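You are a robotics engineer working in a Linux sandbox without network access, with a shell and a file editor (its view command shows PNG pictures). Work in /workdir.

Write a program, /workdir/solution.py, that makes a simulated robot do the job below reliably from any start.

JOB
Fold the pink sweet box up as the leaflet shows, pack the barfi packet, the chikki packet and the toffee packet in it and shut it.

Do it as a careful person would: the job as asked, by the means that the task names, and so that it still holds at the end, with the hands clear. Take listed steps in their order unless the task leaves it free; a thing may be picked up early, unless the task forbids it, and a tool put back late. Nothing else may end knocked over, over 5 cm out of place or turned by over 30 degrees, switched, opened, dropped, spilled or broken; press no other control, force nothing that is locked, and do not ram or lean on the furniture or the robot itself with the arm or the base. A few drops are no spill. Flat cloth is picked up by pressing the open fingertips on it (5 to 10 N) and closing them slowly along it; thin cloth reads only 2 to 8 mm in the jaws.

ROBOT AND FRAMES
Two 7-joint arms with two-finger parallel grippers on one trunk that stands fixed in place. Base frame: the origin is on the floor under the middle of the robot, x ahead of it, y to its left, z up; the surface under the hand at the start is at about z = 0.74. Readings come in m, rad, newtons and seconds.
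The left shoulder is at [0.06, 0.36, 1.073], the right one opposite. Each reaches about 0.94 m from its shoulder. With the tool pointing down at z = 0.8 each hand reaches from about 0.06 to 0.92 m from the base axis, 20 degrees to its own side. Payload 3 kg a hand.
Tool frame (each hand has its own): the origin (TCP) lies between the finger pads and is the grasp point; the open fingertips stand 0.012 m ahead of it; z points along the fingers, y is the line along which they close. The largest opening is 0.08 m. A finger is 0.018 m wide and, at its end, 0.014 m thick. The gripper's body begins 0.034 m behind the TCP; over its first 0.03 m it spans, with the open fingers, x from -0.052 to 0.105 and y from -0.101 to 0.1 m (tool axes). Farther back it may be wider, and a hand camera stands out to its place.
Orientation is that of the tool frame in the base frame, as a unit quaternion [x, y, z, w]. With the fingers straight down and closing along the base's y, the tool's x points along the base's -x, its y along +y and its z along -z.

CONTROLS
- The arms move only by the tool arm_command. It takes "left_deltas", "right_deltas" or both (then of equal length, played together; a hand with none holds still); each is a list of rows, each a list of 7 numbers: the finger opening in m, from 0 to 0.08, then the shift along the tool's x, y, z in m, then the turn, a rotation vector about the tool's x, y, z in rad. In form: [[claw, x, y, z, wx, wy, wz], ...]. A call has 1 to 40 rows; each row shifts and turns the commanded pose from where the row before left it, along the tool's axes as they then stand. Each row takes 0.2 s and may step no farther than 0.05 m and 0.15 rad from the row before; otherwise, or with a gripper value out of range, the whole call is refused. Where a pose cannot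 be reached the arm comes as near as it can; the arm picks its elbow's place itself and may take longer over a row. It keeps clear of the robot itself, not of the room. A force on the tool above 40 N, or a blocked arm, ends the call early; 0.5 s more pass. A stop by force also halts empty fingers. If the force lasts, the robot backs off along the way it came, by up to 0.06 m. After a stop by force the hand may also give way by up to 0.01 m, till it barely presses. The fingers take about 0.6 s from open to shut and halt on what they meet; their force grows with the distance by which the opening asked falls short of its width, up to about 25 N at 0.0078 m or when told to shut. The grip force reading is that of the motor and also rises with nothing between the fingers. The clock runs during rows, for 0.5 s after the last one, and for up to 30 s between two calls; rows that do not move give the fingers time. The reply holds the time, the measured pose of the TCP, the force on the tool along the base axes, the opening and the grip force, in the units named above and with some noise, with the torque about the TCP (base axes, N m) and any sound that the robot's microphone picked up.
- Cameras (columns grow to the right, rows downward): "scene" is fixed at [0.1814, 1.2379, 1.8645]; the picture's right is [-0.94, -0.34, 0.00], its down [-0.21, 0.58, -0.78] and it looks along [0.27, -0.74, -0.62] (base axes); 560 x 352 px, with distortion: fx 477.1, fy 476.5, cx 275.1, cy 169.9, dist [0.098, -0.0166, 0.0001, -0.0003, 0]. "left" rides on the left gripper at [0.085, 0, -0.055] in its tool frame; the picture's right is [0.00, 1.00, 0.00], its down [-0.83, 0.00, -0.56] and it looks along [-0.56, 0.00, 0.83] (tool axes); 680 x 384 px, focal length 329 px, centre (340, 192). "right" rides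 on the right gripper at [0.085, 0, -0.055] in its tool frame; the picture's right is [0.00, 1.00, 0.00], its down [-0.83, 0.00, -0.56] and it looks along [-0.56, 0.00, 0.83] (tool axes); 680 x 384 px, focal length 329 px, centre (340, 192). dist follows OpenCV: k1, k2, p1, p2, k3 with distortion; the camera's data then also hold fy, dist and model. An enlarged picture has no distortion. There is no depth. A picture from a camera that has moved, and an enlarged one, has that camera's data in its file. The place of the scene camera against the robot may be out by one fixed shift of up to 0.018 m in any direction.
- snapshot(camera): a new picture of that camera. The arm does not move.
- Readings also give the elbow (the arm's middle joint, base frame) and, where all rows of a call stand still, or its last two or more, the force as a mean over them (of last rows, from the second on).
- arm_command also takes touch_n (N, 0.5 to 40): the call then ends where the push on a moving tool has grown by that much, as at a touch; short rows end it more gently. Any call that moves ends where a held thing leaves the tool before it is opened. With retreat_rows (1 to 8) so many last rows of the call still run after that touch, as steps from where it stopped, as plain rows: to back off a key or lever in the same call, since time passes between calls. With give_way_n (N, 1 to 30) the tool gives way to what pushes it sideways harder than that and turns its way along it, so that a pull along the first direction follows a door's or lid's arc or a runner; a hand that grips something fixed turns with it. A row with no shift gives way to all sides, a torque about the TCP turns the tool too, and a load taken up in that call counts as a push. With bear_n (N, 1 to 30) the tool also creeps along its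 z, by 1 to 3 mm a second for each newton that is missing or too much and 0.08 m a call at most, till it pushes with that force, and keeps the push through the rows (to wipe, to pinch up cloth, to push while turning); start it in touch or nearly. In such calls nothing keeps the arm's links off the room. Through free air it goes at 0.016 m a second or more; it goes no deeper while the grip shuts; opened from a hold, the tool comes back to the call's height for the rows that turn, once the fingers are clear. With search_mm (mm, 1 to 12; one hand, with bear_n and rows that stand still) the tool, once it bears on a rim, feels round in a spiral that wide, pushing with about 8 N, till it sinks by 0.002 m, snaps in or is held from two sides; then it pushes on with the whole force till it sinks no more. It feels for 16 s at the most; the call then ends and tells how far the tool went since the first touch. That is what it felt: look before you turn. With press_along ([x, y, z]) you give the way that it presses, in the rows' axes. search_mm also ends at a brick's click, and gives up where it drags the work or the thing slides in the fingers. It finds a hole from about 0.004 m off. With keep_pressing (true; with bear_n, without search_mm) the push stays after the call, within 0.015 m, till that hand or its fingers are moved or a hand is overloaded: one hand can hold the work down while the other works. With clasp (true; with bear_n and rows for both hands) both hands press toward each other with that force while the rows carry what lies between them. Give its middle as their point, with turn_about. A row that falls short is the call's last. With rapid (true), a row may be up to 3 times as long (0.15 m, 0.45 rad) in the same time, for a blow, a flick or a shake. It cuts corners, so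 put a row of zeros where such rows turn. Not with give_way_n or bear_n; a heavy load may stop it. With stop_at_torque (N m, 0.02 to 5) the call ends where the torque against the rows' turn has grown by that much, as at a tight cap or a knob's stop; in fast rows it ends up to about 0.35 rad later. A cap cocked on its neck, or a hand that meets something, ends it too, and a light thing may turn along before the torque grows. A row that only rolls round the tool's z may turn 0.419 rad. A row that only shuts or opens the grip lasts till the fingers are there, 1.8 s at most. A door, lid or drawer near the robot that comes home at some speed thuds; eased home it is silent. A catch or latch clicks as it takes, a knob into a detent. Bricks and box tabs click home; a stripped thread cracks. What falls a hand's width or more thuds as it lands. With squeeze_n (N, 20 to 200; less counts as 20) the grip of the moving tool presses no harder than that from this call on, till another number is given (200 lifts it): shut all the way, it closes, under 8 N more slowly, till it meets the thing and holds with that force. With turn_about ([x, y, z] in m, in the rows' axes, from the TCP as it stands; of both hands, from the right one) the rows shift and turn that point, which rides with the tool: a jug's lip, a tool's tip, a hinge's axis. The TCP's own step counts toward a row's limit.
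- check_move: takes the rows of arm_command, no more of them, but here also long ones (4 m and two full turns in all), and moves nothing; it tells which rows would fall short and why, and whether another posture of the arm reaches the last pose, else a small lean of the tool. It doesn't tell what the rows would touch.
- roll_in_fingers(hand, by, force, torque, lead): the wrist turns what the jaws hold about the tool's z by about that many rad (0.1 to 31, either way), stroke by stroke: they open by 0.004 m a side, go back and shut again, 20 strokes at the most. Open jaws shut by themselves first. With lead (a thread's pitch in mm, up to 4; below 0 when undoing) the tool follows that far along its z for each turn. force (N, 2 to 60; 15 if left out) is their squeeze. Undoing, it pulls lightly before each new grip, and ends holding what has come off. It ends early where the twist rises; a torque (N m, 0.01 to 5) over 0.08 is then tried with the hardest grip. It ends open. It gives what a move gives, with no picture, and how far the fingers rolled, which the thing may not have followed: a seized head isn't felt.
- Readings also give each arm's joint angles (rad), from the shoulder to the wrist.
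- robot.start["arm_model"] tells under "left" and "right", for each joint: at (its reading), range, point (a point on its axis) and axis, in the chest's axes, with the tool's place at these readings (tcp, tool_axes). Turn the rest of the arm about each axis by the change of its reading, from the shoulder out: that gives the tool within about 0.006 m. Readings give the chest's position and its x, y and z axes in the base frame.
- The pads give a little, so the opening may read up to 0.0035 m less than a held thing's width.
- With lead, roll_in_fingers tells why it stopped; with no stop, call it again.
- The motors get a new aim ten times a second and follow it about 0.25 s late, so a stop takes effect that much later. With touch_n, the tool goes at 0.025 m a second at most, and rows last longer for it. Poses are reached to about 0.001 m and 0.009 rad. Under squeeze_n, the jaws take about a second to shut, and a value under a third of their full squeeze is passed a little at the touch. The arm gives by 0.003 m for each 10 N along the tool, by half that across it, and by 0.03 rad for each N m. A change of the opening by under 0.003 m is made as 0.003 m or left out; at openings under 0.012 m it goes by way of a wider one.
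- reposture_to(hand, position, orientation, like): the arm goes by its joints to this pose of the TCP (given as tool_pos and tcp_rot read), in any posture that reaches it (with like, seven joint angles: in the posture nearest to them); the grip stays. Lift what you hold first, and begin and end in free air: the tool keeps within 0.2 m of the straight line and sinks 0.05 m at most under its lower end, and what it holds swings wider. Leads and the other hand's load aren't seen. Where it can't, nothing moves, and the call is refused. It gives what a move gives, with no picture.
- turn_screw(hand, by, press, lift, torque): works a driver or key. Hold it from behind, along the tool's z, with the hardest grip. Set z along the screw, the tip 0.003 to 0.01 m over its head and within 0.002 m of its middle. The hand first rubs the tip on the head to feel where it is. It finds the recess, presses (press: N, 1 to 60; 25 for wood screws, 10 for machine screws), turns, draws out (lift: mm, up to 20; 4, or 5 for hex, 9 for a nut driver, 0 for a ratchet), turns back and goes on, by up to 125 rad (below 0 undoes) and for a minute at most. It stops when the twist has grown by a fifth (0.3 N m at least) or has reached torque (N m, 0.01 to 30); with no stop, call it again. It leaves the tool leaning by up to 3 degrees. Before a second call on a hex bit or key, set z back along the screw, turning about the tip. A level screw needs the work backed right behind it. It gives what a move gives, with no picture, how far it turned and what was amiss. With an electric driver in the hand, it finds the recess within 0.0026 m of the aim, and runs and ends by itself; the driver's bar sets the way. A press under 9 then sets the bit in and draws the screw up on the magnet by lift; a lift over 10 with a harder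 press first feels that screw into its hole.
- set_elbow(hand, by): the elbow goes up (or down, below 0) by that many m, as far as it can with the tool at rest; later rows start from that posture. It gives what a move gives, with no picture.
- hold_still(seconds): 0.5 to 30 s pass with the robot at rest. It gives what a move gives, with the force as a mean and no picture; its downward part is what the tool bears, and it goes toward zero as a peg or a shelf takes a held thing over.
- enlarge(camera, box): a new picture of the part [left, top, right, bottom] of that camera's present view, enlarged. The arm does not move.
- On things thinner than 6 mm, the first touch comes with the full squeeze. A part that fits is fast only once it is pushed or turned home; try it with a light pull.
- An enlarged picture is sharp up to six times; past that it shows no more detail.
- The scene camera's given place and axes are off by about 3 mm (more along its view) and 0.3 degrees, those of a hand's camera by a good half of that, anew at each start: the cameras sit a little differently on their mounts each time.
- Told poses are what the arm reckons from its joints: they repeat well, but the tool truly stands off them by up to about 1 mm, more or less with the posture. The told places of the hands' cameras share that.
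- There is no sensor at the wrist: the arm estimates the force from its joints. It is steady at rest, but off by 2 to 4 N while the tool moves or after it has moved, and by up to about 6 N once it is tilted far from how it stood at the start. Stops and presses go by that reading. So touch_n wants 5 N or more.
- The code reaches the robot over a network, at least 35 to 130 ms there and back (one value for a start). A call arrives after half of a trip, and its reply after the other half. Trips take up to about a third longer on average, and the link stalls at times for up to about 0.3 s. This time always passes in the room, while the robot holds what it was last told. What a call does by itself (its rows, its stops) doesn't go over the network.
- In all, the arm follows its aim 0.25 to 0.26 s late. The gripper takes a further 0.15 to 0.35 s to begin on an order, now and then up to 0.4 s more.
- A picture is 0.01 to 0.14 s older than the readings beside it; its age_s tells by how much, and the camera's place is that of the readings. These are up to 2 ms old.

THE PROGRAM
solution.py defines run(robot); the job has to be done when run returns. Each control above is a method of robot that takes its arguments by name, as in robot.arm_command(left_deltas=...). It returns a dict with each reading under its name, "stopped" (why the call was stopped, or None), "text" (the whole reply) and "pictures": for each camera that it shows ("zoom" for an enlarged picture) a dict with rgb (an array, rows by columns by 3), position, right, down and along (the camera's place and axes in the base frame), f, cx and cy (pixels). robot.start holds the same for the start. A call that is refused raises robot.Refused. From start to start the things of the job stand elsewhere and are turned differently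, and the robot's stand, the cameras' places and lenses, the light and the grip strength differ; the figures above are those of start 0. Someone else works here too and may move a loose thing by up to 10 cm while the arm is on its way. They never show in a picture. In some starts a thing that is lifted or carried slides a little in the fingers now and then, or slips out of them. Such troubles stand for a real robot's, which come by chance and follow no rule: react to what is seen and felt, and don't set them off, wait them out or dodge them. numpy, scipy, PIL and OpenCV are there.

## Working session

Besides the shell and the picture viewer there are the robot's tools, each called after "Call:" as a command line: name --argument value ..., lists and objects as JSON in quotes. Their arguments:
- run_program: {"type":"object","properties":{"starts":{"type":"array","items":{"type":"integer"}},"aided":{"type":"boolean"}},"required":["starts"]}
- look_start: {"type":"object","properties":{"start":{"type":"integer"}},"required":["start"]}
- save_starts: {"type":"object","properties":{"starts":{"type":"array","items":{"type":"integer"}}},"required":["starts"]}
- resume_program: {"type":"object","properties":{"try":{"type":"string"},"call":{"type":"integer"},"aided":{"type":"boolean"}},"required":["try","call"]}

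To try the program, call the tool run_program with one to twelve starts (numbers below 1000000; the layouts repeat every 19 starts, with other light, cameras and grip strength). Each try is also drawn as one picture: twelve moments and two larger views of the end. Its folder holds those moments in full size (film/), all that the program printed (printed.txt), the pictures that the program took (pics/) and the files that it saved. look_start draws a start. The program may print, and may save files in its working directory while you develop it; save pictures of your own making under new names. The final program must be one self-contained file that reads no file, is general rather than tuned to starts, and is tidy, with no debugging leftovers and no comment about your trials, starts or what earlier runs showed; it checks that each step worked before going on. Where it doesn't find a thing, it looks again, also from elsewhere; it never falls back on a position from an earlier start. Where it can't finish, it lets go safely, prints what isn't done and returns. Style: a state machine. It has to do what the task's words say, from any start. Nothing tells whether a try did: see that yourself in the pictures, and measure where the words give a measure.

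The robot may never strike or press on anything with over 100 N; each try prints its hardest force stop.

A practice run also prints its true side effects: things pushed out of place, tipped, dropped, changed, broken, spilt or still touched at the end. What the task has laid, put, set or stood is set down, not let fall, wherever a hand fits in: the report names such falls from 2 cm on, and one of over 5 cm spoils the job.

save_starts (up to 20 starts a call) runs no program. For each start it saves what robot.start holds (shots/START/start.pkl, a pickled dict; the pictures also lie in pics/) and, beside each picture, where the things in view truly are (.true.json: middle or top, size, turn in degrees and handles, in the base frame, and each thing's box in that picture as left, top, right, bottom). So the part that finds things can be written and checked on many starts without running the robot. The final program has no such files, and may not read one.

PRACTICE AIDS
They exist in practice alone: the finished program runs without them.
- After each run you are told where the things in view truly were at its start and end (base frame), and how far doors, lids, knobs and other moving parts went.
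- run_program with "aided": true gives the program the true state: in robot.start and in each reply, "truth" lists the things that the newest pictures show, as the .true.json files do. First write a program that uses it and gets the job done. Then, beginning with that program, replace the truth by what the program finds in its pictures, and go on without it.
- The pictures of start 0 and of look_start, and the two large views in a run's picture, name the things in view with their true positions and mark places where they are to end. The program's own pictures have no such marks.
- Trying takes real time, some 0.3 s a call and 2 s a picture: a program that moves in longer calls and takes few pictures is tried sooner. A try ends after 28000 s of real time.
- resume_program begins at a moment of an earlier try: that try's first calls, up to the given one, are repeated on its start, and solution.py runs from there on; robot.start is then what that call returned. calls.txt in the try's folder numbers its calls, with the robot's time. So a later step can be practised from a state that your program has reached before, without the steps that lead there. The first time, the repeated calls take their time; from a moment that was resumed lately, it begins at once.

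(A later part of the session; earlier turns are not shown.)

```bash
cd /workdir && cat src/d_folds.py; cat dev/mk.py; cat src/z_dev.py
```

```text
# ---------------------------------------------------------------- the folds
# Card springs back by about 60 degrees, so each crease is overfolded and held for a while.

def outer_edge(R, toward, opening):
    """The outer edge of the fingertip that lies toward this direction."""
    return vec(0, np.sign(toward @ R[:, 1]) * (opening / 2 + FINGER), 12)


def on_arc(hinge, outward, angle, radius, off=0.0):
    """A point of a panel that is folded up from the table; off is toward its outside."""
    return (vec(*hinge, HALF_CARD) + outward * (radius * cos(angle) + off * sin(angle))
            + Z * (radius * sin(angle) - off * cos(angle)))


def lift_edge(arms, side, hinge, outward, length, upright, newtons, opening, top, lean_rate):
    """Push a fingertip against a flat panel's free edge and take the edge up with it."""
    point, R = outer_edge(upright, -outward, opening), tilt(upright, -outward, 8)
    p = vec(*hinge, 0) + outward * (length + 6)
    arms.travel(side, pose(p + 90 * Z, R, opening, point), pose(p + 8 * Z, R, None, point), step=30)
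    arms.move(side, pose(p - 2.4 * Z, R, None, point), step=3)
    p[2] = max(arms.where(side, point)[2] - 0.2, -0.7)
    arms.move(side, pose(p, R, None, point))
    push = {"bear_n": newtons, "press_along": (R.T @ -outward).tolist()}
    arms.move(side, *7 * [pose(p, R, None, point)], **push)
    offset = arms.where(side, point) - on_arc(hinge, outward, 0, length)
    if offset @ outward > -8:
        arms.move(side, *[pose(on_arc(hinge, outward, a, length) + offset,
                               tilt(upright, -outward, 8 + lean_rate * a), None, point)
                          for a in range(4, top + 1, 4)], **push)
    arms.travel(side, pose(arms.where(side, point) + 30 * outward + 5 * Z, upright, None, point), step=10)


def push_front_over(arms, side):
    """Get a finger under the lifted front wall and push the wall well past upright."""
    hinge, R = (-HINGE_U, 50 * side), facing(90 * side)

    def at(angle, radius=59.4, shift=0):
        p = on_arc(hinge, -U, angle, radius, HALF_CARD)
        if angle < 90 and radius < 70:
            p = on_arc(hinge, -U, angle, 70.4, HALF_CARD) + U
            p[2] = max(2.5, p[2] - 10)
        return pose(p + shift, R, 80, outer_edge(R, U, 80))

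    arms.travel(side, at(10, shift=90 * Z - 9 * U), at(10, shift=-9 * U), step=25)
    arms.move(side, *[at(a) for a in range(10, 143, 6)], step=8)
    arms.wait(7)
    arms.move(side, at(127), at(107, 62), at(92, 67), at(80, 95), step=10)


def hook_back_up(arms):
    """With the front wall in the right hand: tip the blank and get the left jaws round the flap."""
    def hook(u, v, z, lean):
        return pose((u, v, z), turn(Z, 12) @ facing(180, 0, lean), 80, (9, 40, 0))

    def tipped(angle, slack):
        Q = turn(V, angle)
        p = vec(-HINGE_U + 348 * (1 - cos(angle)) - slack, 0, HALF_CARD + 348 * sin(angle))
        return pose(p + Q @ (-1, -62, 45), Q @ facing(-90, 0, -18))

    arms.travel(LEFT, hook(220, 230, 140, 40))
    arms.move(RIGHT, tipped(3, 3), tipped(8, 8), tipped(16, 8), tipped(24, 8), tipped(32, 8), step=15, swing=2.5)
    arms.travel(LEFT, hook(255, 150, 60, 40), hook(255, 110, 23, 40))
    arms.move(LEFT, hook(247, 77, 23, 40), step=6)
    if arms.width(RIGHT) < 1.5:
        raise Failed("the front wall slipped from the fingers")
    way_down = ((28, 34, 46), (22, 48, 58), (14, 60, 70), (6, 70, 80), (0, 70, 80))
    arms.move_both({LEFT: [hook(255 - a / 4, 77, z, lean) for a, z, lean in way_down],
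                    RIGHT: [tipped(a, a / 4) for a, _, _ in way_down]}, step=12)


def swing_back_up(arms):
    """With the flap in the left jaws and the floor held: swing the back wall upright."""
    def at(angle, shift=0):
        return pose(on_arc((HINGE_U, 77), U, angle, 201) + shift,
                    turn(Z, 12) @ facing(180, 0, max(70, 85 - angle / 4)), 80, (9, 40, 0))

    arms.move(LEFT, *[at(a) for a in range(28, 99, 10)], step=25)
    arms.wait(4)
    arms.move(LEFT, *[at(a) for a in range(88, 41, -10)], step=25)
    arms.move(LEFT, at(43, vec(0, 90, 10)), pose((130, 230, 270), facing(180, 0, 20)))


def push_back_over(arms):
    """Reach behind the half-raised lid and push the back wall well past upright."""
    def behind(p, azimuth=0, lean=0):
        return pose(p, facing(azimuth, lean), 0, (-9, 0, 12.6))

    def at(angle, radius):
        return behind(on_arc((HINGE_U, 15), U, angle, radius, HALF_CARD), 0, np.clip(angle / 4 - 10, 0, 20))

    swing = [at(a, 218) for a in range(41, 122, 8)]
    slide = [at(121 + 9 * k, 218 - 160 * k) for k in (0.25, 0.5, 0.75, 1)]
    arms.travel(LEFT, pose((130, 130, 290), facing(90), 0), behind((190, 60, 250), 30),
                behind((255, 15, 195)), behind((255, 15, 120)))
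    arms.move(LEFT, *swing, step=25)
    arms.move(LEFT, *slide, step=15)
    arms.move(LEFT, at(138, 58), at(146, 58), at(154, 58), step=2)
    arms.wait(7)
    arms.move(LEFT, *slide[::-1], *swing[:3:-1], step=25)
    arms.move(LEFT, behind((130, 15, 275), 0, 8), behind((60, 200, 290), 60))


# ear angle: turn of the hand, its lean, height, radius, opening, outward lean, back wall's angle
BACK_EAR_PATH = np.array([
    [-5, 0, 42, 42, 40, 44, 0, 83], [15, 5, 38, 43, 40, 36, 0, 86], [30, 22, 29, 46, 39, 24, 0, 87],
    [45, 42, 21, 44, 39, 20, 0, 87], [60, 62, 15, 43, 39, 20, 0, 86], [90, 90, 8, 40, 40, 20, 6, 82],
    [120, 90, 4, 39, 41, 20, 12, 75], [150, 90, 3, 39, 42, 20, 12, 71]], float)


def fold_back_ear(arms, side):
    """Take the ear between the fingers, under the lid's wing, and turn it inward."""
    def at(angle, shift=0):
        swivel, lean, z, radius, opening, out, wall = (
            np.interp(angle, BACK_EAR_PATH[:, 0], column) for column in BACK_EAR_PATH.T[1:])
        R = tilt(facing(side * (90 + swivel)), vec(-sin(swivel), side * cos(swivel), 0), lean)
        R = tilt(R, side * V, out)
        ahead = radius * sin(angle) - HALF_CARD * cos(angle)
        p = vec(HINGE_U + ((z - HALF_CARD) * cos(wall) - ahead) / sin(wall),
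                side * (EAR_V + radius * cos(angle) + HALF_CARD * sin(angle)), z)
        rear = np.sign(vec(cos(swivel), side * sin(swivel), 0) @ R[:, 1])
        return pose(p + shift, R, opening, (-9 * np.clip((angle - swivel) / 10, 0, 1), rear * opening / 2, 12))

    R, back = facing(90 * side, 0, 42 * side), arms.box.angles["back"]
    ear = min(arms.box.angles[f"{NAME[side]} back ear"], -5)
    u = HINGE_U - 22 + 45 * (cos(back) - sin(ear)) / sin(back)
    arms.travel(side, pose((u, 170 * side, 120), R, 80), pose((u, 162 * side, 46), R),
                pose((u, 130 * side, 42), R), step=25)
    arms.set_jaws(side, 44)
    for first, last in ((-5, 30), (30, 60), (60, 90), (90, 149)):
        arms.move(side, *[at(a) for a in np.linspace(first, last, 5)], step=8)
    arms.wait(6)
    R = facing(180, -6, 14 * side)
    arms.move(side, at(120), at(90), at(90, vec(-20, 0, 5)), pose((0, 82 * side, 82), R),
              pose((-5, 175 * side, 100), R), step=12)
    arms.move(side, pose((-30, 190 * side, 140), facing(90 * side, 0, 10 * side)))


def fold_front_ear(arms, side, top=148):
    """Sweep the ear inward with one finger, then squeeze it toward the front wall."""
    R, z = facing(90 * side, 0, 6 * side), 36

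    def at(angle, shift=0):
        u = -HINGE_U + 39 * sin(angle) - HALF_CARD * cos(angle)
        u -= 30 + FINGER / 2 * (1 + np.clip(4 * cos(angle), -1, 1))
        v = EAR_V + 39 * cos(angle) + HALF_CARD * sin(angle) + 9 * min(4 * sin(angle), 1)
        return pose(vec(u, side * v, z) + shift, R, 60)

    gap = 2 * HALF_CARD + 39 * sin(top)
    arms.travel(side, at(0, 80 * Z - 12 * U), at(0, -12 * U), step=30)
    arms.move(side, *[at(a) for a in range(0, 121, 10)], step=8)
    arms.move(side, pose((gap / 2 - 55.4, side * (EAR_V + 9 + 39 * cos(top)), z), R, gap), step=2)
    arms.wait(7)
    arms.move(side, pose((-45, 80 * side, z), R, 40), step=3)
    arms.move(side, pose((-45, 112 * side, z), R), step=8)
    arms.move(side, pose((-45, 112 * side, 100), R), pose((-45, 170 * side, 140), R), step=20)


def pull_back_upright(arms, side):
    """Draw the back wall forward by the lid's wing, so that its ears stand level."""
    R = facing(90 * side, 0, 12 * side)

    def at(u, v, z):
        return pose((u, side * v, z), R, 80, (0, 40 * np.sign(R[0, 1]), 12))

    arms.travel(side, at(60, 190, 170), at(125, 175, 125), at(125, 122, 125), step=30)
    arms.move(side, at(42, 122, 125), step=12)
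    arms.move(side, at(85, 122, 125), at(85, 175, 130), step=15)


def raise_side(arms, side):
    """Raise the side panel with the inner finger, then stand it up with the outer one."""
    def inner(v, z, lean=0):
        return pose((-4, side * v, z), facing(180, 0, side * lean), 65, (0, -side * (32.5 + FINGER), 12))

    def outer(v, z, lean, opening):
        return pose((-4, side * v, z), facing(180, 0, side * lean), opening, (0, side * opening / 2, 12))

    lift_edge(arms, side, (0, 167 * side), side * V, 72.3, facing(180), 8, 65, 64, 0.35)
    arms.move(side, inner(250, 30), inner(250, 5), step=10)
    arms.move(side, inner(236, 5), inner(231, 13), inner(226, 28, 4), step=5)
    arms.move(side, inner(217, 50, 10), inner(204, 71, 17), inner(185, 90, 25), inner(159, 105, 33),
              inner(128, 112, 40), inner(98, 108, 45), step=8)
    arms.move(side, outer(125, 43, 45, 65), outer(110, 45, 45, 70), outer(98, 45, 45, 80),
              outer(99, 36, 37, 80), step=8)


def crease_wall_top(arms, side):
    """Roll the palm over the wall's narrow top, so that both of its creases give."""
    R = facing(180, 0, 28 * side)
    arms.move(side, pose((-4, 89 * side, 86), R, None, PALM), step=8)
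    arms.move(side, pose((-4, 89 * side, 72), R, None, PALM), step=3, touch_n=6)
    for lean, inward, down, rounds in ((28, 3, 13, 8), (21, 2, 15, 2), (14, 1, 17, 2), (8, 0, 19, 2), (3, -2, 21, 5)):
        arms.palm_press(side, side * V, inward, down, facing(180, 0, lean * side), rounds)
    arms.wait(4)


def seat_wall(arms, side):
    """Pinch the double wall till its tabs are over the slots, then press them home with the palm."""
    R = facing(180)

    def astride(z, opening):
        return pose((-4, side * (97 - opening / 2), z), R, opening)

    arms.move(side, pose((-4, arms.where(side, PALM)[1], 33), R), step=3)
    arms.move(side, astride(32, 50), astride(31, 28), step=2)
    arms.move(side, *[astride(31 + k, 28 - 2.2 * k) for k in range(1, 8)])
    for opening in (10.2, 0, 10.2, 0, 10.2):
        arms.nudge(side, -0.5 * side * V, 0)
        for _ in range(10):
            if arms.width(side) > 11.8:
                arms.nudge(side, 3 * Z)
                arms.nudge(side, np.clip(30 - arms.where(side)[2], -6, -2) * Z)
        arms.bear_down(side, 0, rounds=2)
        arms.nudge(side, 0.8 * side * V - 0.5 * Z, opening)
        arms.palm_press(side, -side * V, 5, 23, R, 12)
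        if opening and arms.sounds.count("click") > 1:
            break
    arms.move(side, pose(arms.where(side) + 2 * Z, R, 24))
    arms.rise(side, 110)


def fold_wing(arms, side, top=155):
    """With the hand on its side, sweep the upright lid's wing in and squeeze it to the lid."""
    R = facing(90 * side, 0, 80 * side)

    def at(angle, radius, opening, du=0, dv=0):
        p = (HINGE_U - radius * sin(angle) + HALF_CARD * cos(angle) + du,
             side * (83.6 + radius * cos(angle) + HALF_CARD * sin(angle) + dv), 133)
        return pose(p, R, opening, (0, -np.sign(R[0, 1]) * (opening / 2 + FINGER * (angle <= 90)), 12.6))

    for lean in (10, 35, 55, 70):
        arms.move(side, pose((40, 190 * side, 175), facing(90 * side, 0, lean * side), 60))
        arms.raise_elbow(side)
    arms.travel(side, at(0, 45, 60, 14, 40), at(0, 45, 60, 14), step=30)
    arms.move(side, *[at(*row) for row in (
        (0, 45, 60), (15, 45, 60, -3), (30, 45, 60, -5), (45, 46, 60, -5), (60, 47, 60, -4), (75, 49, 60, -2),
        (90, 50, 60), (105, 38, 60), (120, 40, 60))], step=6)
    arms.move(side, at(130, 39, 52), at(140, 39, 40), at(148, 39, 29),
              at(top, 39, 2 * HALF_CARD + 39 * sin(top)), step=4)
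    arms.wait(6)
    arms.move(side, at(140, 39, 40), at(120, 40, 60), at(95, 38, 60), at(95, 38, 60, 0, 70),
              pose((20, 190 * side, 175), facing(90 * side, 0, 40 * side)), step=20)


def on_lid(lid, radius):
    """A point on the lid of the finished tray; at 0 the lid stands upright, at 90 it is shut."""
    return vec(HINGE_U - radius * sin(lid), 0, RIM_Z + radius * cos(lid))


def fold_flap(arms):
    """Pinch the flap and keep it upright while the lid is laid back: that folds both creases."""
    def at(lid, lean=0, opening=None, lift=0):
        return pose(on_lid(lid, LID_LENGTH) + vec(-32 * sin(lean), 41, 32 * cos(lean) + lift),
                    facing(90, -lean), opening)

    lid = arms.box.angles["lid"]
    arms.travel(LEFT, pose((20, 170, 270), facing(90), 50), at(lid, lift=62), step=30)
    arms.move(LEFT, at(lid), step=20)
    arms.set_jaws(LEFT, 0)
    if arms.width(LEFT) < 1.5:
        raise Failed("the flap is not between the fingers")
    arms.move(LEFT, *[at(a) for a in np.linspace(lid, -90, 10)[1:]], at(-100, 7), at(-108, 15), at(-108, 22),
              step=12)
    arms.wait(6)
    arms.move(LEFT, at(-100, 10), at(-90, 3), at(-80), at(-70), step=12)
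    arms.set_jaws(LEFT, 40)
    arms.rise(LEFT, 230)


def flap_guide(lid, flap, lean, radius=None, shift=0):
    """The left jaws astride the flap's crease: one finger drives the lid, one curls the flap."""
    if radius is None and lid + lean < 0:
        radius = 47 / sin(lid + flap + lean)
    elif radius is None:
        radius = (50 * cos(lid + lean) - 2.5) / sin(flap)
    a = lid + flap
    p = on_lid(lid, LID_LENGTH) + min(radius, 49) * vec(-sin(a), 0, cos(a)) + HALF_CARD * vec(cos(a), 0, sin(a))
    p += vec(cos(lean), 0, -sin(lean)) * (25 + FINGER * np.clip((90 - lean - a) / 20, 0, 1))
    return pose(p + 30 * V + shift, facing(90, lean), 50, (0, 0, 12.6))


def lid_touch(lid, radius, lean, opening, finger, v):
    """A finger's front edge on the lid; finger is that edge's place across the hand."""
    p = on_lid(lid, radius) + HALF_CARD * vec(cos(lid), 0, sin(lid))
    return pose(p + v * V, facing(90, lean), opening, (0, finger * np.sign(facing(90)[0, 1]), 12.6))


# lid's angle, flap's angle, lean of the hand
TUCK_PATH = ((-35, 112, 25), (-28, 115, 24), (-15, 116, 21), (0, 117, 18), (10, 118, 14), (20, 119, 10),
             (30, 120, 3), (40, 120, -4), (46, 121, -9), (52, 121, -14), (56, 119, -17), (60, 115, -20))


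def catch_lid(arms):
    """Get the fingers astride the flap's crease and curl the flap; gives the lid's angle then."""
    lid, flap = arms.box.angles["lid"], arms.box.angles["flap"]
    if lid < -45:
        path = [(lid, flap, 0, 46), (-52, 85, 10, 47), (-45, 100, 18, 47), *TUCK_PATH[:2]]
    else:
        lids, _, leans = np.transpose(TUCK_PATH)
        lean = np.interp(lid + 12, lids, leans)
        path = [(lid, flap, lean), (lid + 8, 97, lean), (lid + 12, 116, lean)]
    arms.travel(LEFT, pose((90, 150, 280), facing(90), 50), flap_guide(*path[0], shift=8 * U + 60 * Z),
                flap_guide(*path[0], shift=8 * U + 6 * Z))
    arms.move(LEFT, *[flap_guide(*row) for row in path], step=8)
    return path[-1][0]


def tuck_flap(arms, lid):
    """Lower the lid from this angle till the flap is well behind the front wall."""
    arms.move(LEFT, *[flap_guide(*row) for row in TUCK_PATH if row[0] > lid], step=6)
    arms.move(LEFT, *[lid_touch(a, 57, lean, opening, opening / 2, 30)
                      for a, lean, opening in ((64, -15, 50), (70, -8, 52), (74, -5, 66), (80, -2, 66))], step=3)
    arms.wait(2)
    arms.nudge(LEFT, 20 * Z - 4 * U)
    arms.rise(LEFT, 200)


def press_lid(arms):
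    """Press the tucked lid down level with the rim."""
    def at(lid):
        return lid_touch(lid, 88, 0, 0, -FINGER, 0)

    lid = min(arms.box.angles["lid"], 84)
    arms.travel(LEFT, pose((-20, 120, 200), facing(90), 0), at(lid - 35), at(lid - 8), step=25)
    arms.move(LEFT, *[at(a) for a in np.linspace(lid, 92, 6)], step=3)
    arms.wait(6)
    arms.nudge(LEFT, 15 * Z)
    arms.rise(LEFT, 200)


# ---------------------------------------------------------------- packets out of place

def drag_packet(arms, top, R, shift):
    """Press the shut fingers on a packet's top and draw it aside."""
    arms.travel(RIGHT, pose(top + 45 * Z, R, 0), pose(top + 15 * Z, R), step=8)
    if arms.move(RIGHT, pose(top - 8 * Z, R), step=2, touch_n=6):
        arms.nudge(RIGHT, -Z)
        arms.nudge(RIGHT, shift, step=6, bear_n=7)
    arms.rise(RIGHT, 120)


def sweep_rim(arms, u):
    """Push a packet that has come to lie on the right wall's rim on into the box."""
    R, start = facing(180), vec(np.clip(u, -35, 0), -175, RIM_Z + 7)
    arms.travel(RIGHT, pose(start + 120 * Z, R, 0), pose(start, R), step=20)
    arms.move(RIGHT, pose(start + 115 * V, R), step=5, touch_n=8)
    arms.nudge(RIGHT, -10 * V)
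    arms.rise(RIGHT, 170)
"""mk.py [final] [stop=NAME] [resume=RUN:STEP]"""
import sys,glob
o=dict(a.split('=',1) if '=' in a else (a,1) for a in sys.argv[1:])
s=''.join(open(f).read() for f in sorted(glob.glob('/workdir/src/[a-y]_*.py')))
if 'final' not in o:
    R='None'
    if 'resume' in o:
        R=[]
        for spec in o['resume'].split(','):
            run,step=spec.split(':')
            R.append([l for l in open(f'/workdir/runs/{run}/states.txt') if step in eval(l,{'inf':1e9})['step']][0].strip().replace('inf','1e9')); print(run,'call',eval(R[-1])['calls'],eval(R[-1])['step'])
        R='['+','.join(R)+']'
    s+=f"\nRESUME = {R}\nSTOP = {o.get('stop')!r}\n"+open('/workdir/src/z_dev.py').read()
if 'extra' in o: s+=open(o['extra']).read()
open('/workdir/solution.py','w').write(s); compile(s,'solution.py','exec')


# ---------------------------------------------------------------- dev hooks
import json, pickle, time, builtins
np.set_printoptions(suppress=True, precision=1, linewidth=200)
LOG = open("log.txt", "w"); REC = []
def log(*a): builtins.print(*a, file=LOG); LOG.flush()
def print(*a): log("!!", *a); builtins.print(*a)
SH = {"front": "F", "back": "B", "lid": "L", "flap": "T"}; TN = {"front wall": "front", "back wall": "back", "lid": "lid", "tuck flap": "flap"}
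for _n in NAME.values():
    for _p, _s in (("front ear", "fe"), ("back ear", "be"), ("outer wall", "o"), ("wall top", "t"), ("inner wall", "i"), ("wing", "w")):
        SH[f"{_n} {_p}"] = _n[0] + _s; TN[f"{_n} {_p}".replace("wing", "lid wing")] = f"{_n} {_p}"
G = dict(calls=0, truth=[], t=0, pics=0)
class Proxy:
    def __init__(s, r): s.r = r; s.start = r.start; s.Refused = r.Refused
    def __getattr__(s, k):
        def f(**kw):
            G["calls"] += 1
            r = getattr(s.r, k)(**kw); G["t"] = r.get("t", G["t"])
            if "truth" in r: G["truth"] = r["truth"]
            if k == "snapshot": G["data"] = r["pictures"][kw["camera"]]
            for ln in r["text"].split("\n"):
                if k not in ("snapshot", "set_elbow") and not ln.startswith(("t:", "left_", "right_", "chest", "left joints", "right joints", "stops so far", "hardest press", "truth")) and "as was asked" not in ln and "elbow" not in ln: log(f"   >> #{G['calls']}", ln[:200])
            if k in ("set_elbow", "reposture_to"): builtins.print(f"#{G['calls']} elbow {kw['hand']}", np.array(G["job"].arms.reply[kw["hand"] + "_elbow"]) * 1000, np.array(r[kw["hand"] + "_elbow"]) * 1000, r[kw["hand"] + "_joint angles"], file=MOV)
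            if k == "arm_command":
                a = G["job"].arms; a.reply = r
                builtins.print(f"#{G['calls']} {G['t']:.1f}", *[f"{NAME[s_][0]}{a.where(s_)} F{a.force(s_)} g{a.width(s_):.1f}" + (f" M{100 * a.torque(s_)}" if a.where(s_)[1] < -240 and a.where(s_)[2] < 50 else "") for s_ in NAME if NAME[s_] + "_deltas" in kw], "touch" if r["stopped"] else "", " ".join(f"{SH[n]}={v:.1f}" for n, v in sorted(tang().items()) if abs(v) > 1.5), tpose(a.box), "|", *[f"{n_[0]}e{np.array(r[n_ + '_elbow']) * 1000} {np.round(np.degrees(r[n_ + '_joint angles']))}" for n_ in NAME.values()], file=MOV, flush=True)
            return r
        return f
MOV = open("moves.txt", "w")
def tang(): return {TN[t["name"][15:]]: t["now"] for t in G["truth"] if "now" in t and t["name"][15:] in TN}
def tpose(box):
    T = {TN.get(t["name"][15:], t["name"][15:]): t for t in G["truth"] if t["name"].startswith("pink")}
    A = tang(); ref = Box((0, 0, 0), 0).folded(A); R, t = ref.frames(); names = list(PANELS); a = []; b = []
    for n, th in T.items():
        if n == "": a.append(0); b.append(complex(*th["centre"][:2]))
        elif n in PANELS and "pivot" in th:
            par = PANELS[n][0]; q = par
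            while q != "floor" and q in A: q = PANELS[q][0]
            if q != "floor": continue
            p = vec(*PANELS[n][1], 0)
            if "ear" in n: p[0] = -90 if "front" in n else 90
            if "wing" in n: p[0] = 175.8
            w = R[names.index(par)] @ p + t[names.index(par)]; a.append(complex(*w[:2])); b.append(complex(*th["pivot"][:2]))
    if len(a) < 3: return "?"
    a = np.array(a); b = 1000 * np.array(b); r = ((b - b.mean()) * np.conj(a - a.mean())).sum(); r /= abs(r); o = b.mean() - r * a.mean()
    e = box.from_base((o.real, o.imag, 740))
    return f"true{e[:2]} {np.degrees(np.angle(r)) - box.yaw:.1f}"
def wrap(cls, name, after):
    f = getattr(cls, name)
    def g(self, *a, **k):
        t0 = time.time(); r = f(self, *a, **k); after(self, r, time.time() - t0, *a, **k); return r
    setattr(cls, name, g)
def _pic(job, r, dt, side):
    r.call = G["calls"]; r.side = side
    REC.append(dict(call=G["calls"], side=side, hands=r.hands, mount=job.mounts[side], box=(job.arms.box.origin, job.arms.box.yaw, job.arms.box.angles), truth=G["truth"], cam={k: v for k, v in G["data"].items() if k != "rgb"}))
    pickle.dump(REC, open("rec.pkl", "wb"))
wrap(Job, "picture", _pic)
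def _loc(card, r, dt, box, pic, creases=(), span=None, shapes=0, **k):
    b, share = r; A = tang()
    for x in REC:
        if x["call"] == pic.call: x.update(creases=creases, span=span, out=(b.origin, b.yaw, b.angles))
    pickle.dump(REC, open("rec.pkl", "wb"))
    log(f"  look#{pic.call}{NAME[pic.side][0]} {share:.2f} at {b.origin[:2]} {b.yaw:.1f} {tpose(b)}", " ".join(f"{SH[n]}={v:.0f}" + (f"/{A[n]:.0f}" if n in A and abs(A[n] - v) > 2.5 else "") for n, v in b.angles.items() if n in creases or (n in A and abs(A[n] - v) > 2.5) or (n in ("back", "lid") and abs(v) > 5)), f"{dt:.1f}s" if dt > 2.5 else "")
wrap(Card, "locate", _loc)
wrap(Card, "calibrate", lambda c, r, dt, box, views: log("  calib z", round(r[0].origin[2], 1), tpose(r[0]), *[np.round(m, 2).tolist() for m in r[1].values()], [round(c.evidence(r[0], p)[1], 2) for _, p in views]))
def _fit(p, r, dt, pic, place):
    t = [t for t in G["truth"] if t["name"].startswith(p.name)]
    log(f"  fit#{pic.call} {p.name} {r[1]:.2f} {r[0]}", t and (r[0][:3] - 1000 * np.array(t[0]["centre"]) - (0, 0, 8), round((r[0][3] - t[0]["yaw"] + 90) % 180 - 90, 1), t[0]["tilt"]))
wrap(Packet, "fit", _fit)
_steps = Job.steps
def steps(job):
    global RESUME
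    if RESUME: RESUME = min(RESUME, key=lambda r: sum(np.linalg.norm(job.arms.measured(k)[0] - r["aim"][k][0]) for k in NAME) + 100 * abs(r["t"] - job.robot.start["t"]))
    G["job"] = job; skip = RESUME and RESUME["step"]
    if RESUME: G["t"] = job.robot.start["t"]
    if RESUME:
        job.arms.box = Box(*RESUME["box"]); job.mounts = {k: np.array(v) for k, v in RESUME["mounts"].items()}; job.holder, job.grip = RESUME["hold"]
        job.leaflet = RESUME["leaflet"]; job.calibrated = True; job.seated = set(RESUME.get("seated", NAME)); job.arms.opening = RESUME["opening"]; G["calls"] = RESUME["calls"]
        job.arms.aim = {k: (np.array(p), np.array(R)) for k, (p, R) in RESUME["aim"].items()}
    for step in _steps(job):
        if skip and step[0] != skip: continue
        skip = None
        if step[0] in (STOP or '').split(',') or (STOP == "next" and step[0] != RESUME["step"]): return
        b = job.arms.box
        builtins.print(repr(dict(t=G["t"], step=step[0], calls=G["calls"], box=(b.origin.tolist(), b.yaw, {k: float(v) for k, v in b.angles.items()}), mounts={k: v.tolist() for k, v in job.mounts.items()}, hold=(job.holder, job.grip), leaflet=job.leaflet and float(job.leaflet), seated=list(job.seated), opening={k: float(v) for k, v in job.arms.opening.items()}, aim={k: (p.tolist(), R.tolist()) for k, (p, R) in job.arms.aim.items()})), file=open("states.txt", "a"))
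        log(f"== {step[0]} #{G['calls']} t={G['t']:.0f}"); builtins.print("==", step[0], file=MOV)
        yield step
    log(f"== end #{G['calls']} t={G['t']:.0f}")
Job.steps = steps
_run = run
def run(robot): _run(Proxy(robot))
```

Call:
run_program --starts '[100,101,102,103,104,105,106,107,108,109]' --aided false

```text
start 100: the program ran to its end; ended at 866 s after 527 calls; force stops 0; side effects: none; picture: runs/063_start100/film.png
truly, at the start (base frame, m): pink sweet box middle [0.436, 0.131, 0.741], turned -97.0 degrees; barfi packet middle [0.441, -0.342, 0.758], turned -39.0 degrees; pink sweet box inside top [0.44, 0.131, 0.743], turned -97.0 degrees; chikki packet middle [0.494, -0.276, 0.758], turned -39.0 degrees; toffee packet middle [0.547, -0.209, 0.758], turned -39.0 degrees; pink sweet box left back ear middle [0.539, 0.233, 0.741], turned to 0.0 degrees (shut 90.0, open 0.0); pink sweet box back wall middle [0.525, 0.12, 0.741], turned to -0.0 degrees (shut 90.0, open 0.0); sweets board middle [0.494, -0.276, 0.745], turned -39.0 degrees; pink sweet box left lid wing middle [0.626, 0.216, 0.741], turned to 0.0 degrees (shut 90.0, open 0.0); pink sweet box lid middle [0.612, 0.108, 0.741], turned to -0.0 degrees (shut 90.0, open 0.0); pink sweet box left outer wall middle [0.453, 0.259, 0.741], turned to -0.0 degrees (shut 90.0, open 0.0); pink sweet box left wall top middle [0.458, 0.298, 0.741], turned to 0.0 degrees (shut 90.0, open 0.0); pink sweet box tuck flap middle [0.696, 0.097, 0.741], turned to -0.0 degrees (shut 90.0, open 0.0); pink sweet box right back ear middle [0.509, 0.007, 0.741], turned to 0.0 degrees (shut 90.0, open 0.0); pink sweet box left inner wall middle [0.463, 0.336, 0.741], turned to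 0.0 degrees (shut 90.0, open 0.0); pink sweet box right lid wing middle [0.598, 0.001, 0.741], turned to 0.0 degrees (shut 90.0, open 0.0)
truly, at the end (base frame, m): pink sweet box right wall top middle [0.553, 0.074, 0.813], turned to 89.7 degrees (shut 90.0, open 0.0); pink sweet box left wall top middle [0.539, 0.254, 0.813], turned to 89.7 degrees (shut 90.0, open 0.0); pink sweet box right outer wall middle [0.554, 0.071, 0.777], turned to 89.6 degrees (shut 90.0, open 0.0); pink sweet box right lid wing middle [0.555, 0.083, 0.784], turned to 91.0 degrees (shut 90.0, open 0.0); pink sweet box left lid wing middle [0.542, 0.246, 0.784], turned to 90.4 degrees (shut 90.0, open 0.0); pink sweet box left outer wall middle [0.539, 0.257, 0.777], turned to 89.6 degrees (shut 90.0, open 0.0); pink sweet box right inner wall middle [0.553, 0.078, 0.778], turned to 89.7 degrees (shut 90.0, open 0.0); pink sweet box left inner wall middle [0.539, 0.25, 0.778], turned to 89.7 degrees (shut 90.0, open 0.0); pink sweet box lid middle [0.547, 0.164, 0.81], turned to 91.4 degrees (shut 90.0, open 0.0); pink sweet box back wall middle [0.599, 0.168, 0.777], turned to 91.0 degrees (shut 90.0, open 0.0); pink sweet box front wall middle [0.492, 0.16, 0.777], turned to 89.3 degrees (shut 90.0, open 0.0); pink sweet box tuck flap middle [0.495, 0.16, 0.776], turned to 88.2 degrees (shut 90.0, open 0.0); sweets board middle [0.494, -0.276, 0.745], turned -39.0 degrees; sweet box leaflet middle [0.887, 0.058, 0.873], turned -104.0 degrees
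truly, parts that move: pink sweet box left back ear turns from 90 (shut) to 0 (open) degrees: 0 at the start, -29.1 to 146.9 on the way, 89.5 at the end; pink sweet box back wall turns from 90 (shut) to 0 (open) degrees: -0 at the start, -0 to 148.7 on the way, 91 at the end; pink sweet box left lid wing turns from 90 (shut) to 0 (open) degrees: 0 at the start, -1.2 to 153.9 on the way, 90.4 at the end; pink sweet box lid turns from 90 (shut) to 0 (open) degrees: -0 at the start, -105.6 to 91.4 on the way, 91.4 at the end; pink sweet box left outer wall turns from 90 (shut) to 0 (open) degrees: -0 at the start, -0 to 90.4 on the way, 89.6 at the end; pink sweet box left wall top turns from 90 (shut) to 0 (open) degrees: 0 at the start, 0 to 99.2 on the way, 89.7 at the end; pink sweet box tuck flap turns from 90 (shut) to 0 (open) degrees: -0 at the start, -1 to 129.4 on the way, 88.2 at the end; pink sweet box right back ear turns from 90 (shut) to 0 (open) degrees: 0 at the start, -29.1 to 146.4 on the way, 89.5 at the end
The box is packed and shut.

start 101: the program ran to its end; ended at 581 s after 347 calls; force stops 1, the hardest at 40 N; side effects: none; picture: runs/063_start101/film.png
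truly, at the start (base frame, m): pink sweet box middle [0.612, 0.23, 0.741], turned -43.0 degrees; barfi packet middle [0.692, -0.379, 0.758], turned 15.0 degrees; pink sweet box inside top [0.615, 0.233, 0.743], turned -43.0 degrees; chikki packet middle [0.67, -0.297, 0.758], turned 15.0 degrees; toffee packet middle [0.648, -0.215, 0.758], turned 15.0 degrees; sweets board middle [0.67, -0.297, 0.745], turned 15.0 degrees; pink sweet box left front ear middle [0.469, 0.244, 0.741], turned to -0.0 degrees (shut 90.0, open 0.0); pink sweet box front wall middle [0.551, 0.165, 0.741], turned to 0.0 degrees (shut 90.0, open 0.0); pink sweet box left outer wall middle [0.519, 0.319, 0.741], turned to -0.0 degrees (shut 90.0, open 0.0); pink sweet box left wall top middle [0.491, 0.345, 0.741], turned to 0.0 degrees (shut 90.0, open 0.0); pink sweet box left inner wall middle [0.463, 0.372, 0.741], turned to 0.0 degrees (shut 90.0, open 0.0); pink sweet box right front ear middle [0.635, 0.088, 0.741], turned to -0.0 degrees (shut 90.0, open 0.0); pink sweet box left back ear middle [0.59, 0.372, 0.741], turned to 0.0 degrees (shut 90.0, open 0.0); pink sweet box back wall middle [0.674, 0.295, 0.741], turned to -0.0 degrees (shut 90.0, open 0.0); pink sweet box right outer wall middle [0.706, 0.141, 0.741], turned to -0.0 degrees (shut 90.0, open 0.0); pink sweet box right wall top middle [0.734, 0.114, 0.741], turned to 0.0 degrees (shut 90.0, open 0.0)
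truly, at the end (base frame, m): pink sweet box middle [0.722, 0.324, 0.795], turned -83.0 degrees; barfi packet middle [0.692, -0.379, 0.758], turned 15.0 degrees; pink sweet box inside top [0.724, 0.324, 0.792], turned -83.0 degrees; chikki packet middle [0.67, -0.297, 0.758], turned 15.0 degrees; toffee packet middle [0.648, -0.215, 0.758], turned 15.0 degrees; pink sweet box front wall middle [0.757, 0.328, 0.85], turned to 90.0 degrees (shut 90.0, open 0.0); pink sweet box left outer wall middle [0.747, 0.421, 0.796], turned to 89.6 degrees (shut 90.0, open 0.0); pink sweet box left wall top middle [0.782, 0.422, 0.797], turned to 90.3 degrees (shut 90.0, open 0.0); pink sweet box right front ear middle [0.767, 0.237, 0.826], turned to 85.4 degrees (shut 90.0, open 0.0); pink sweet box right inner wall middle [0.748, 0.12, 0.795], turned to 0.3 degrees (shut 90.0, open 0.0); pink sweet box back wall middle [0.759, 0.328, 0.741], turned to 89.0 degrees (shut 90.0, open 0.0); pink sweet box right outer wall middle [0.738, 0.196, 0.795], turned to 0.1 degrees (shut 90.0, open 0.0); pink sweet box right wall top middle [0.743, 0.157, 0.795], turned to 0.1 degrees (shut 90.0, open 0.0); pink sweet box right back ear middle [0.768, 0.236, 0.765], turned to 82.4 degrees (shut 90.0, open 0.0); pink sweet box left lid wing middle [0.832, 0.447, 0.742], turned to 1.0 degrees (shut 90.0, open 0.0); pink sweet box lid middle [0.846, 0.339, 0.742], turned to 0.3 degrees (shut 90.0, open 0.0)
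truly, parts that move: pink sweet box left front ear turns from 90 (shut) to 0 (open) degrees: -0 at the start, -8 to 147.9 on the way, 89.5 at the end; pink sweet box front wall turns from 90 (shut) to 0 (open) degrees: 0 at the start, 0 to 140.4 on the way, 90 at the end; pink sweet box left outer wall turns from 90 (shut) to 0 (open) degrees: -0 at the start, -0 to 90.4 on the way, 89.6 at the end; pink sweet box left wall top turns from 90 (shut) to 0 (open) degrees: 0 at the start, 0 to 99.2 on the way, 90.3 at the end; pink sweet box left inner wall turns from 90 (shut) to 0 (open) degrees: 0 at the start, 0 to 102.1 on the way, 89.1 at the end; pink sweet box right front ear turns from 90 (shut) to 0 (open) degrees: -0 at the start, -8 to 145.5 on the way, 85.4 at the end; pink sweet box left back ear turns from 90 (shut) to 0 (open) degrees: 0 at the start, -28 to 148.2 on the way, 89.5 at the end; pink sweet box back wall turns from 90 (shut) to 0 (open) degrees: -0 at the start, -0 to 148.4 on the way, 89 at the end
roll the right wall: a move was stopped: stopped in row 1 (left hand): the force on the tool passed its limit at 40 N (the readings are from after the stop); the commanded pose is now the measured one
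roll the right wall: the box is not to be seen
roll the right wall: the box is not to be seen
roll the right wall: the box is not to be seen
roll the right wall: the box is not to be seen
roll the right wall: the box is not to be seen
roll the right wall: the box is not to be seen
roll the right wall: the box is not to be seen
roll the right wall: the box is not to be seen
roll the right wall: the box is not to be seen
Not done: roll the right wall, fold the right wing, fold the left wing, fold the flap, pack the barfi packet, pack the chikki packet, pack the toffee packet, tuck the flap in, press the lid shut.

start 102: the program ran to its end; ended at 931 s after 544 calls; force stops 1, the hardest at 56 N; side effects: none; picture: runs/063_start102/film.png
truly, at the start (base frame, m): pink sweet box middle [0.571, 0.001, 0.741], turned -103.0 degrees; barfi packet middle [0.555, -0.308, 0.758], turned -153.0 degrees; pink sweet box inside top [0.575, 0.0, 0.743], turned -103.0 degrees; chikki packet middle [0.594, -0.384, 0.758], turned -153.0 degrees; toffee packet middle [0.632, -0.46, 0.758], turned -153.0 degrees; pink sweet box front wall middle [0.484, 0.021, 0.741], turned to 0.0 degrees (shut 90.0, open 0.0); pink sweet box left front ear middle [0.51, 0.131, 0.741], turned to -0.0 degrees (shut 90.0, open 0.0); pink sweet box left outer wall middle [0.6, 0.127, 0.741], turned to -0.0 degrees (shut 90.0, open 0.0); sweets board middle [0.594, -0.384, 0.745], turned -153.0 degrees; pink sweet box left wall top middle [0.608, 0.165, 0.741], turned to 0.0 degrees (shut 90.0, open 0.0); pink sweet box right front ear middle [0.461, -0.091, 0.741], turned to -0.0 degrees (shut 90.0, open 0.0); pink sweet box right inner wall middle [0.526, -0.2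, 0.741], turned to 0.0 degrees (shut 90.0, open 0.0); pink sweet box left inner wall middle [0.616, 0.202, 0.741], turned to 0.0 degrees (shut 90.0, open 0.0); pink sweet box back wall middle [0.659, -0.018, 0.741], turned to -0.0 degrees (shut 90.0, open 0.0); pink sweet box left back ear middle [0.682, 0.093, 0.741], turned to 0.0 degrees (shut 90.0, open 0.0); pink sweet box right outer wall middle [0.543, -0.125, 0.741], turned to -0.0 degrees (shut 90.0, open 0.0)
truly, at the end (base frame, m): pink sweet box right wall top middle [0.559, 0.071, 0.813], turned to 89.9 degrees (shut 90.0, open 0.0); pink sweet box left wall top middle [0.541, 0.25, 0.812], turned to 90.5 degrees (shut 90.0, open 0.0); pink sweet box right lid wing middle [0.56, 0.079, 0.784], turned to 89.9 degrees (shut 90.0, open 0.0); pink sweet box right outer wall middle [0.56, 0.068, 0.777], turned to 89.6 degrees (shut 90.0, open 0.0); pink sweet box left lid wing middle [0.543, 0.242, 0.784], turned to 91.5 degrees (shut 90.0, open 0.0); pink sweet box left outer wall middle [0.54, 0.254, 0.777], turned to 89.6 degrees (shut 90.0, open 0.0); pink sweet box right inner wall middle [0.559, 0.075, 0.778], turned to 89.6 degrees (shut 90.0, open 0.0); pink sweet box left inner wall middle [0.541, 0.247, 0.778], turned to 88.9 degrees (shut 90.0, open 0.0); pink sweet box lid middle [0.55, 0.161, 0.811], turned to 91.1 degrees (shut 90.0, open 0.0); pink sweet box back wall middle [0.603, 0.166, 0.777], turned to 91.0 degrees (shut 90.0, open 0.0); pink sweet box tuck flap middle [0.499, 0.155, 0.777], turned to 88.6 degrees (shut 90.0, open 0.0); pink sweet box front wall middle [0.496, 0.155, 0.777], turned to 89.3 degrees (shut 90.0, open 0.0); sweets board middle [0.594, -0.384, 0.745], turned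 -153.0 degrees
truly, parts that move: pink sweet box front wall turns from 90 (shut) to 0 (open) degrees: 0 at the start, 0 to 140.9 on the way, 89.3 at the end; pink sweet box left front ear turns from 90 (shut) to 0 (open) degrees: -0 at the start, -9.1 to 148 on the way, 89.5 at the end; pink sweet box left outer wall turns from 90 (shut) to 0 (open) degrees: -0 at the start, -0 to 90.4 on the way, 89.6 at the end; pink sweet box left wall top turns from 90 (shut) to 0 (open) degrees: 0 at the start, 0 to 99 on the way, 90.5 at the end; pink sweet box right front ear turns from 90 (shut) to 0 (open) degrees: -0 at the start, -9.1 to 148.2 on the way, 89.5 at the end; pink sweet box right inner wall turns from 90 (shut) to 0 (open) degrees: 0 at the start, -0.1 to 103 on the way, 89.6 at the end; pink sweet box left inner wall turns from 90 (shut) to 0 (open) degrees: 0 at the start, 0 to 106.4 on the way, 88.9 at the end; pink sweet box back wall turns from 90 (shut) to 0 (open) degrees: -0 at the start, -0 to 148.9 on the way, 91 at the end
tuck the flap in: a move was stopped: stopped in row 5 (left hand): the force on the tool passed its limit at 56 N (the readings are from after the stop); the commanded pose is now the measured one
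The box is packed and shut.

start 103: the program ran to its end; ended at 877 s after 534 calls; force stops 0; side effects: none; picture: runs/063_start103/film.png
truly, at the start (base frame, m): pink sweet box middle [0.537, -0.013, 0.741], turned -97.0 degrees; barfi packet middle [0.653, -0.377, 0.758], turned -83.0 degrees; pink sweet box inside top [0.541, -0.014, 0.743], turned -97.0 degrees; chikki packet middle [0.738, -0.366, 0.758], turned -83.0 degrees; toffee packet middle [0.822, -0.355, 0.758], turned -83.0 degrees; pink sweet box left front ear middle [0.463, 0.11, 0.741], turned to -0.0 degrees (shut 90.0, open 0.0); pink sweet box front wall middle [0.448, -0.003, 0.741], turned to -0.0 degrees (shut 90.0, open 0.0); pink sweet box left outer wall middle [0.552, 0.115, 0.741], turned to -0.0 degrees (shut 90.0, open 0.0); pink sweet box left wall top middle [0.556, 0.154, 0.741], turned to 0.0 degrees (shut 90.0, open 0.0); pink sweet box left inner wall middle [0.561, 0.191, 0.741], turned to 0.0 degrees (shut 90.0, open 0.0); pink sweet box left back ear middle [0.638, 0.09, 0.741], turned to 0.0 degrees (shut 90.0, open 0.0); pink sweet box right inner wall middle [0.513, -0.218, 0.741], turned to 0.0 degrees (shut 90.0, open 0.0); pink sweet box back wall middle [0.626, -0.024, 0.741], turned to -0.0 degrees (shut 90.0, open 0.0); pink sweet box right front ear middle [0.436, -0.116, 0.741], turned to -0.0 degrees (shut 90.0, open 0.0); pink sweet box right wall top middle [0.517, -0.18, 0.741], turned to 0.0 degrees (shut 90.0, open 0.0); pink sweet box right outer wall middle [0.522, -0.141, 0.741], turned to -0.0 degrees (shut 90.0, open 0.0)
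truly, at the end (base frame, m): pink sweet box right wall top middle [0.544, 0.07, 0.813], turned to 88.9 degrees (shut 90.0, open 0.0); pink sweet box left wall top middle [0.536, 0.25, 0.812], turned to 90.4 degrees (shut 90.0, open 0.0); pink sweet box right lid wing middle [0.545, 0.078, 0.785], turned to 90.9 degrees (shut 90.0, open 0.0); pink sweet box right outer wall middle [0.544, 0.066, 0.777], turned to 89.6 degrees (shut 90.0, open 0.0); pink sweet box left lid wing middle [0.538, 0.242, 0.785], turned to 89.5 degrees (shut 90.0, open 0.0); pink sweet box left outer wall middle [0.536, 0.253, 0.777], turned to 89.6 degrees (shut 90.0, open 0.0); pink sweet box right inner wall middle [0.544, 0.073, 0.778], turned to 90.5 degrees (shut 90.0, open 0.0); pink sweet box left inner wall middle [0.536, 0.246, 0.778], turned to 89.0 degrees (shut 90.0, open 0.0); pink sweet box lid middle [0.54, 0.16, 0.811], turned to 90.5 degrees (shut 90.0, open 0.0); pink sweet box back wall middle [0.593, 0.162, 0.777], turned to 91.1 degrees (shut 90.0, open 0.0); pink sweet box tuck flap middle [0.489, 0.157, 0.778], turned to 89.2 degrees (shut 90.0, open 0.0); pink sweet box front wall middle [0.486, 0.157, 0.777], turned to 89.3 degrees (shut 90.0, open 0.0); sweets board middle [0.738, -0.366, 0.745], turned -83.0 degrees
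truly, parts that move: pink sweet box left front ear turns from 90 (shut) to 0 (open) degrees: -0 at the start, -8.7 to 146 on the way, 89.5 at the end; pink sweet box front wall turns from 90 (shut) to 0 (open) degrees: -0 at the start, -0 to 140.7 on the way, 89.3 at the end; pink sweet box left outer wall turns from 90 (shut) to 0 (open) degrees: -0 at the start, -0 to 90.4 on the way, 89.6 at the end; pink sweet box left wall top turns from 90 (shut) to 0 (open) degrees: 0 at the start, 0 to 99.2 on the way, 90.4 at the end; pink sweet box left inner wall turns from 90 (shut) to 0 (open) degrees: 0 at the start, 0 to 102.1 on the way, 89 at the end; pink sweet box left back ear turns from 90 (shut) to 0 (open) degrees: 0 at the start, -28.8 to 147.6 on the way, 89.5 at the end; pink sweet box right inner wall turns from 90 (shut) to 0 (open) degrees: 0 at the start, 0 to 108 on the way, 90.5 at the end; pink sweet box back wall turns from 90 (shut) to 0 (open) degrees: -0 at the start, -0 to 148.6 on the way, 91.1 at the end
The box is packed and shut.

start 104: the program ran to its end; ended at 926 s after 567 calls; force stops 0; side effects: none; picture: runs/063_start104/film.png
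truly, at the start (base frame, m): pink sweet box middle [0.506, 0.162, 0.741], turned -46.0 degrees; barfi packet middle [0.426, -0.218, 0.758], turned -147.0 degrees; pink sweet box inside top [0.509, 0.165, 0.743], turned -46.0 degrees; chikki packet middle [0.472, -0.29, 0.758], turned -147.0 degrees; toffee packet middle [0.518, -0.361, 0.758], turned -147.0 degrees; sweets board middle [0.472, -0.29, 0.745], turned -147.0 degrees; pink sweet box right back ear middle [0.649, 0.141, 0.741], turned to 0.0 degrees (shut 90.0, open 0.0); sweet box leaflet middle [0.84, 0.029, 0.873], turned -99.0 degrees; pink sweet box right outer wall middle [0.596, 0.069, 0.741], turned to -0.0 degrees (shut 90.0, open 0.0); pink sweet box right wall top middle [0.623, 0.041, 0.741], turned to 0.0 degrees (shut 90.0, open 0.0); pink sweet box right lid wing middle [0.709, 0.207, 0.741], turned to 0.0 degrees (shut 90.0, open 0.0); pink sweet box back wall middle [0.571, 0.224, 0.741], turned to -0.0 degrees (shut 90.0, open 0.0); pink sweet box right inner wall middle [0.649, 0.013, 0.741], turned to 0.0 degrees (shut 90.0, open 0.0); pink sweet box lid middle [0.635, 0.285, 0.741], turned to -0.0 degrees (shut 90.0, open 0.0); pink sweet box right front ear middle [0.522, 0.019, 0.741], turned to -0.0 degrees (shut 90.0, open 0.0); pink sweet box front wall middle [0.442, 0.1, 0.741], turned to 0.0 degrees (shut 90.0, open 0.0)
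truly, at the end (base frame, m): pink sweet box right wall top middle [0.538, 0.072, 0.813], turned to 88.7 degrees (shut 90.0, open 0.0); pink sweet box left wall top middle [0.522, 0.252, 0.813], turned to 89.3 degrees (shut 90.0, open 0.0); pink sweet box right lid wing middle [0.539, 0.08, 0.785], turned to 89.7 degrees (shut 90.0, open 0.0); pink sweet box right outer wall middle [0.538, 0.069, 0.777], turned to 89.6 degrees (shut 90.0, open 0.0); pink sweet box left lid wing middle [0.525, 0.243, 0.785], turned to 90.5 degrees (shut 90.0, open 0.0); pink sweet box left outer wall middle [0.522, 0.255, 0.777], turned to 89.6 degrees (shut 90.0, open 0.0); pink sweet box right inner wall middle [0.538, 0.076, 0.778], turned to 90.8 degrees (shut 90.0, open 0.0); pink sweet box left inner wall middle [0.523, 0.248, 0.778], turned to 90.2 degrees (shut 90.0, open 0.0); pink sweet box lid middle [0.53, 0.162, 0.811], turned to 90.6 degrees (shut 90.0, open 0.0); pink sweet box back wall middle [0.583, 0.166, 0.777], turned to 91.1 degrees (shut 90.0, open 0.0); pink sweet box tuck flap middle [0.479, 0.157, 0.777], turned to 89.1 degrees (shut 90.0, open 0.0); pink sweet box front wall middle [0.476, 0.157, 0.777], turned to 89.3 degrees (shut 90.0, open 0.0); sweet box leaflet middle [0.84, 0.029, 0.873], turned -99.0 degrees; sweets board middle [0.472, -0.29, 0.745], turned -147.0 degrees
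truly, parts that move: pink sweet box right back ear turns from 90 (shut) to 0 (open) degrees: 0 at the start, -28 to 147 on the way, 89.5 at the end; pink sweet box right outer wall turns from 90 (shut) to 0 (open) degrees: -0 at the start, -0.1 to 90.3 on the way, 89.6 at the end; pink sweet box right wall top turns from 90 (shut) to 0 (open) degrees: 0 at the start, -0.3 to 99.3 on the way, 88.7 at the end; pink sweet box right lid wing turns from 90 (shut) to 0 (open) degrees: 0 at the start, -1.5 to 152.7 on the way, 89.7 at the end; pink sweet box back wall turns from 90 (shut) to 0 (open) degrees: -0 at the start, -0 to 148.4 on the way, 91.1 at the end; pink sweet box right inner wall turns from 90 (shut) to 0 (open) degrees: 0 at the start, -0.2 to 109.6 on the way, 90.8 at the end; pink sweet box lid turns from 90 (shut) to 0 (open) degrees: -0 at the start, -106.2 to 90.6 on the way, 90.6 at the end; pink sweet box right front ear turns from 90 (shut) to 0 (open) degrees: -0 at the start, -10.2 to 147.7 on the way, 89.5 at the end
The box is packed and shut.

start 105: the program ran to its end; ended at 854 s after 540 calls; force stops 0; side effects: none; picture: runs/063_start105/film.png
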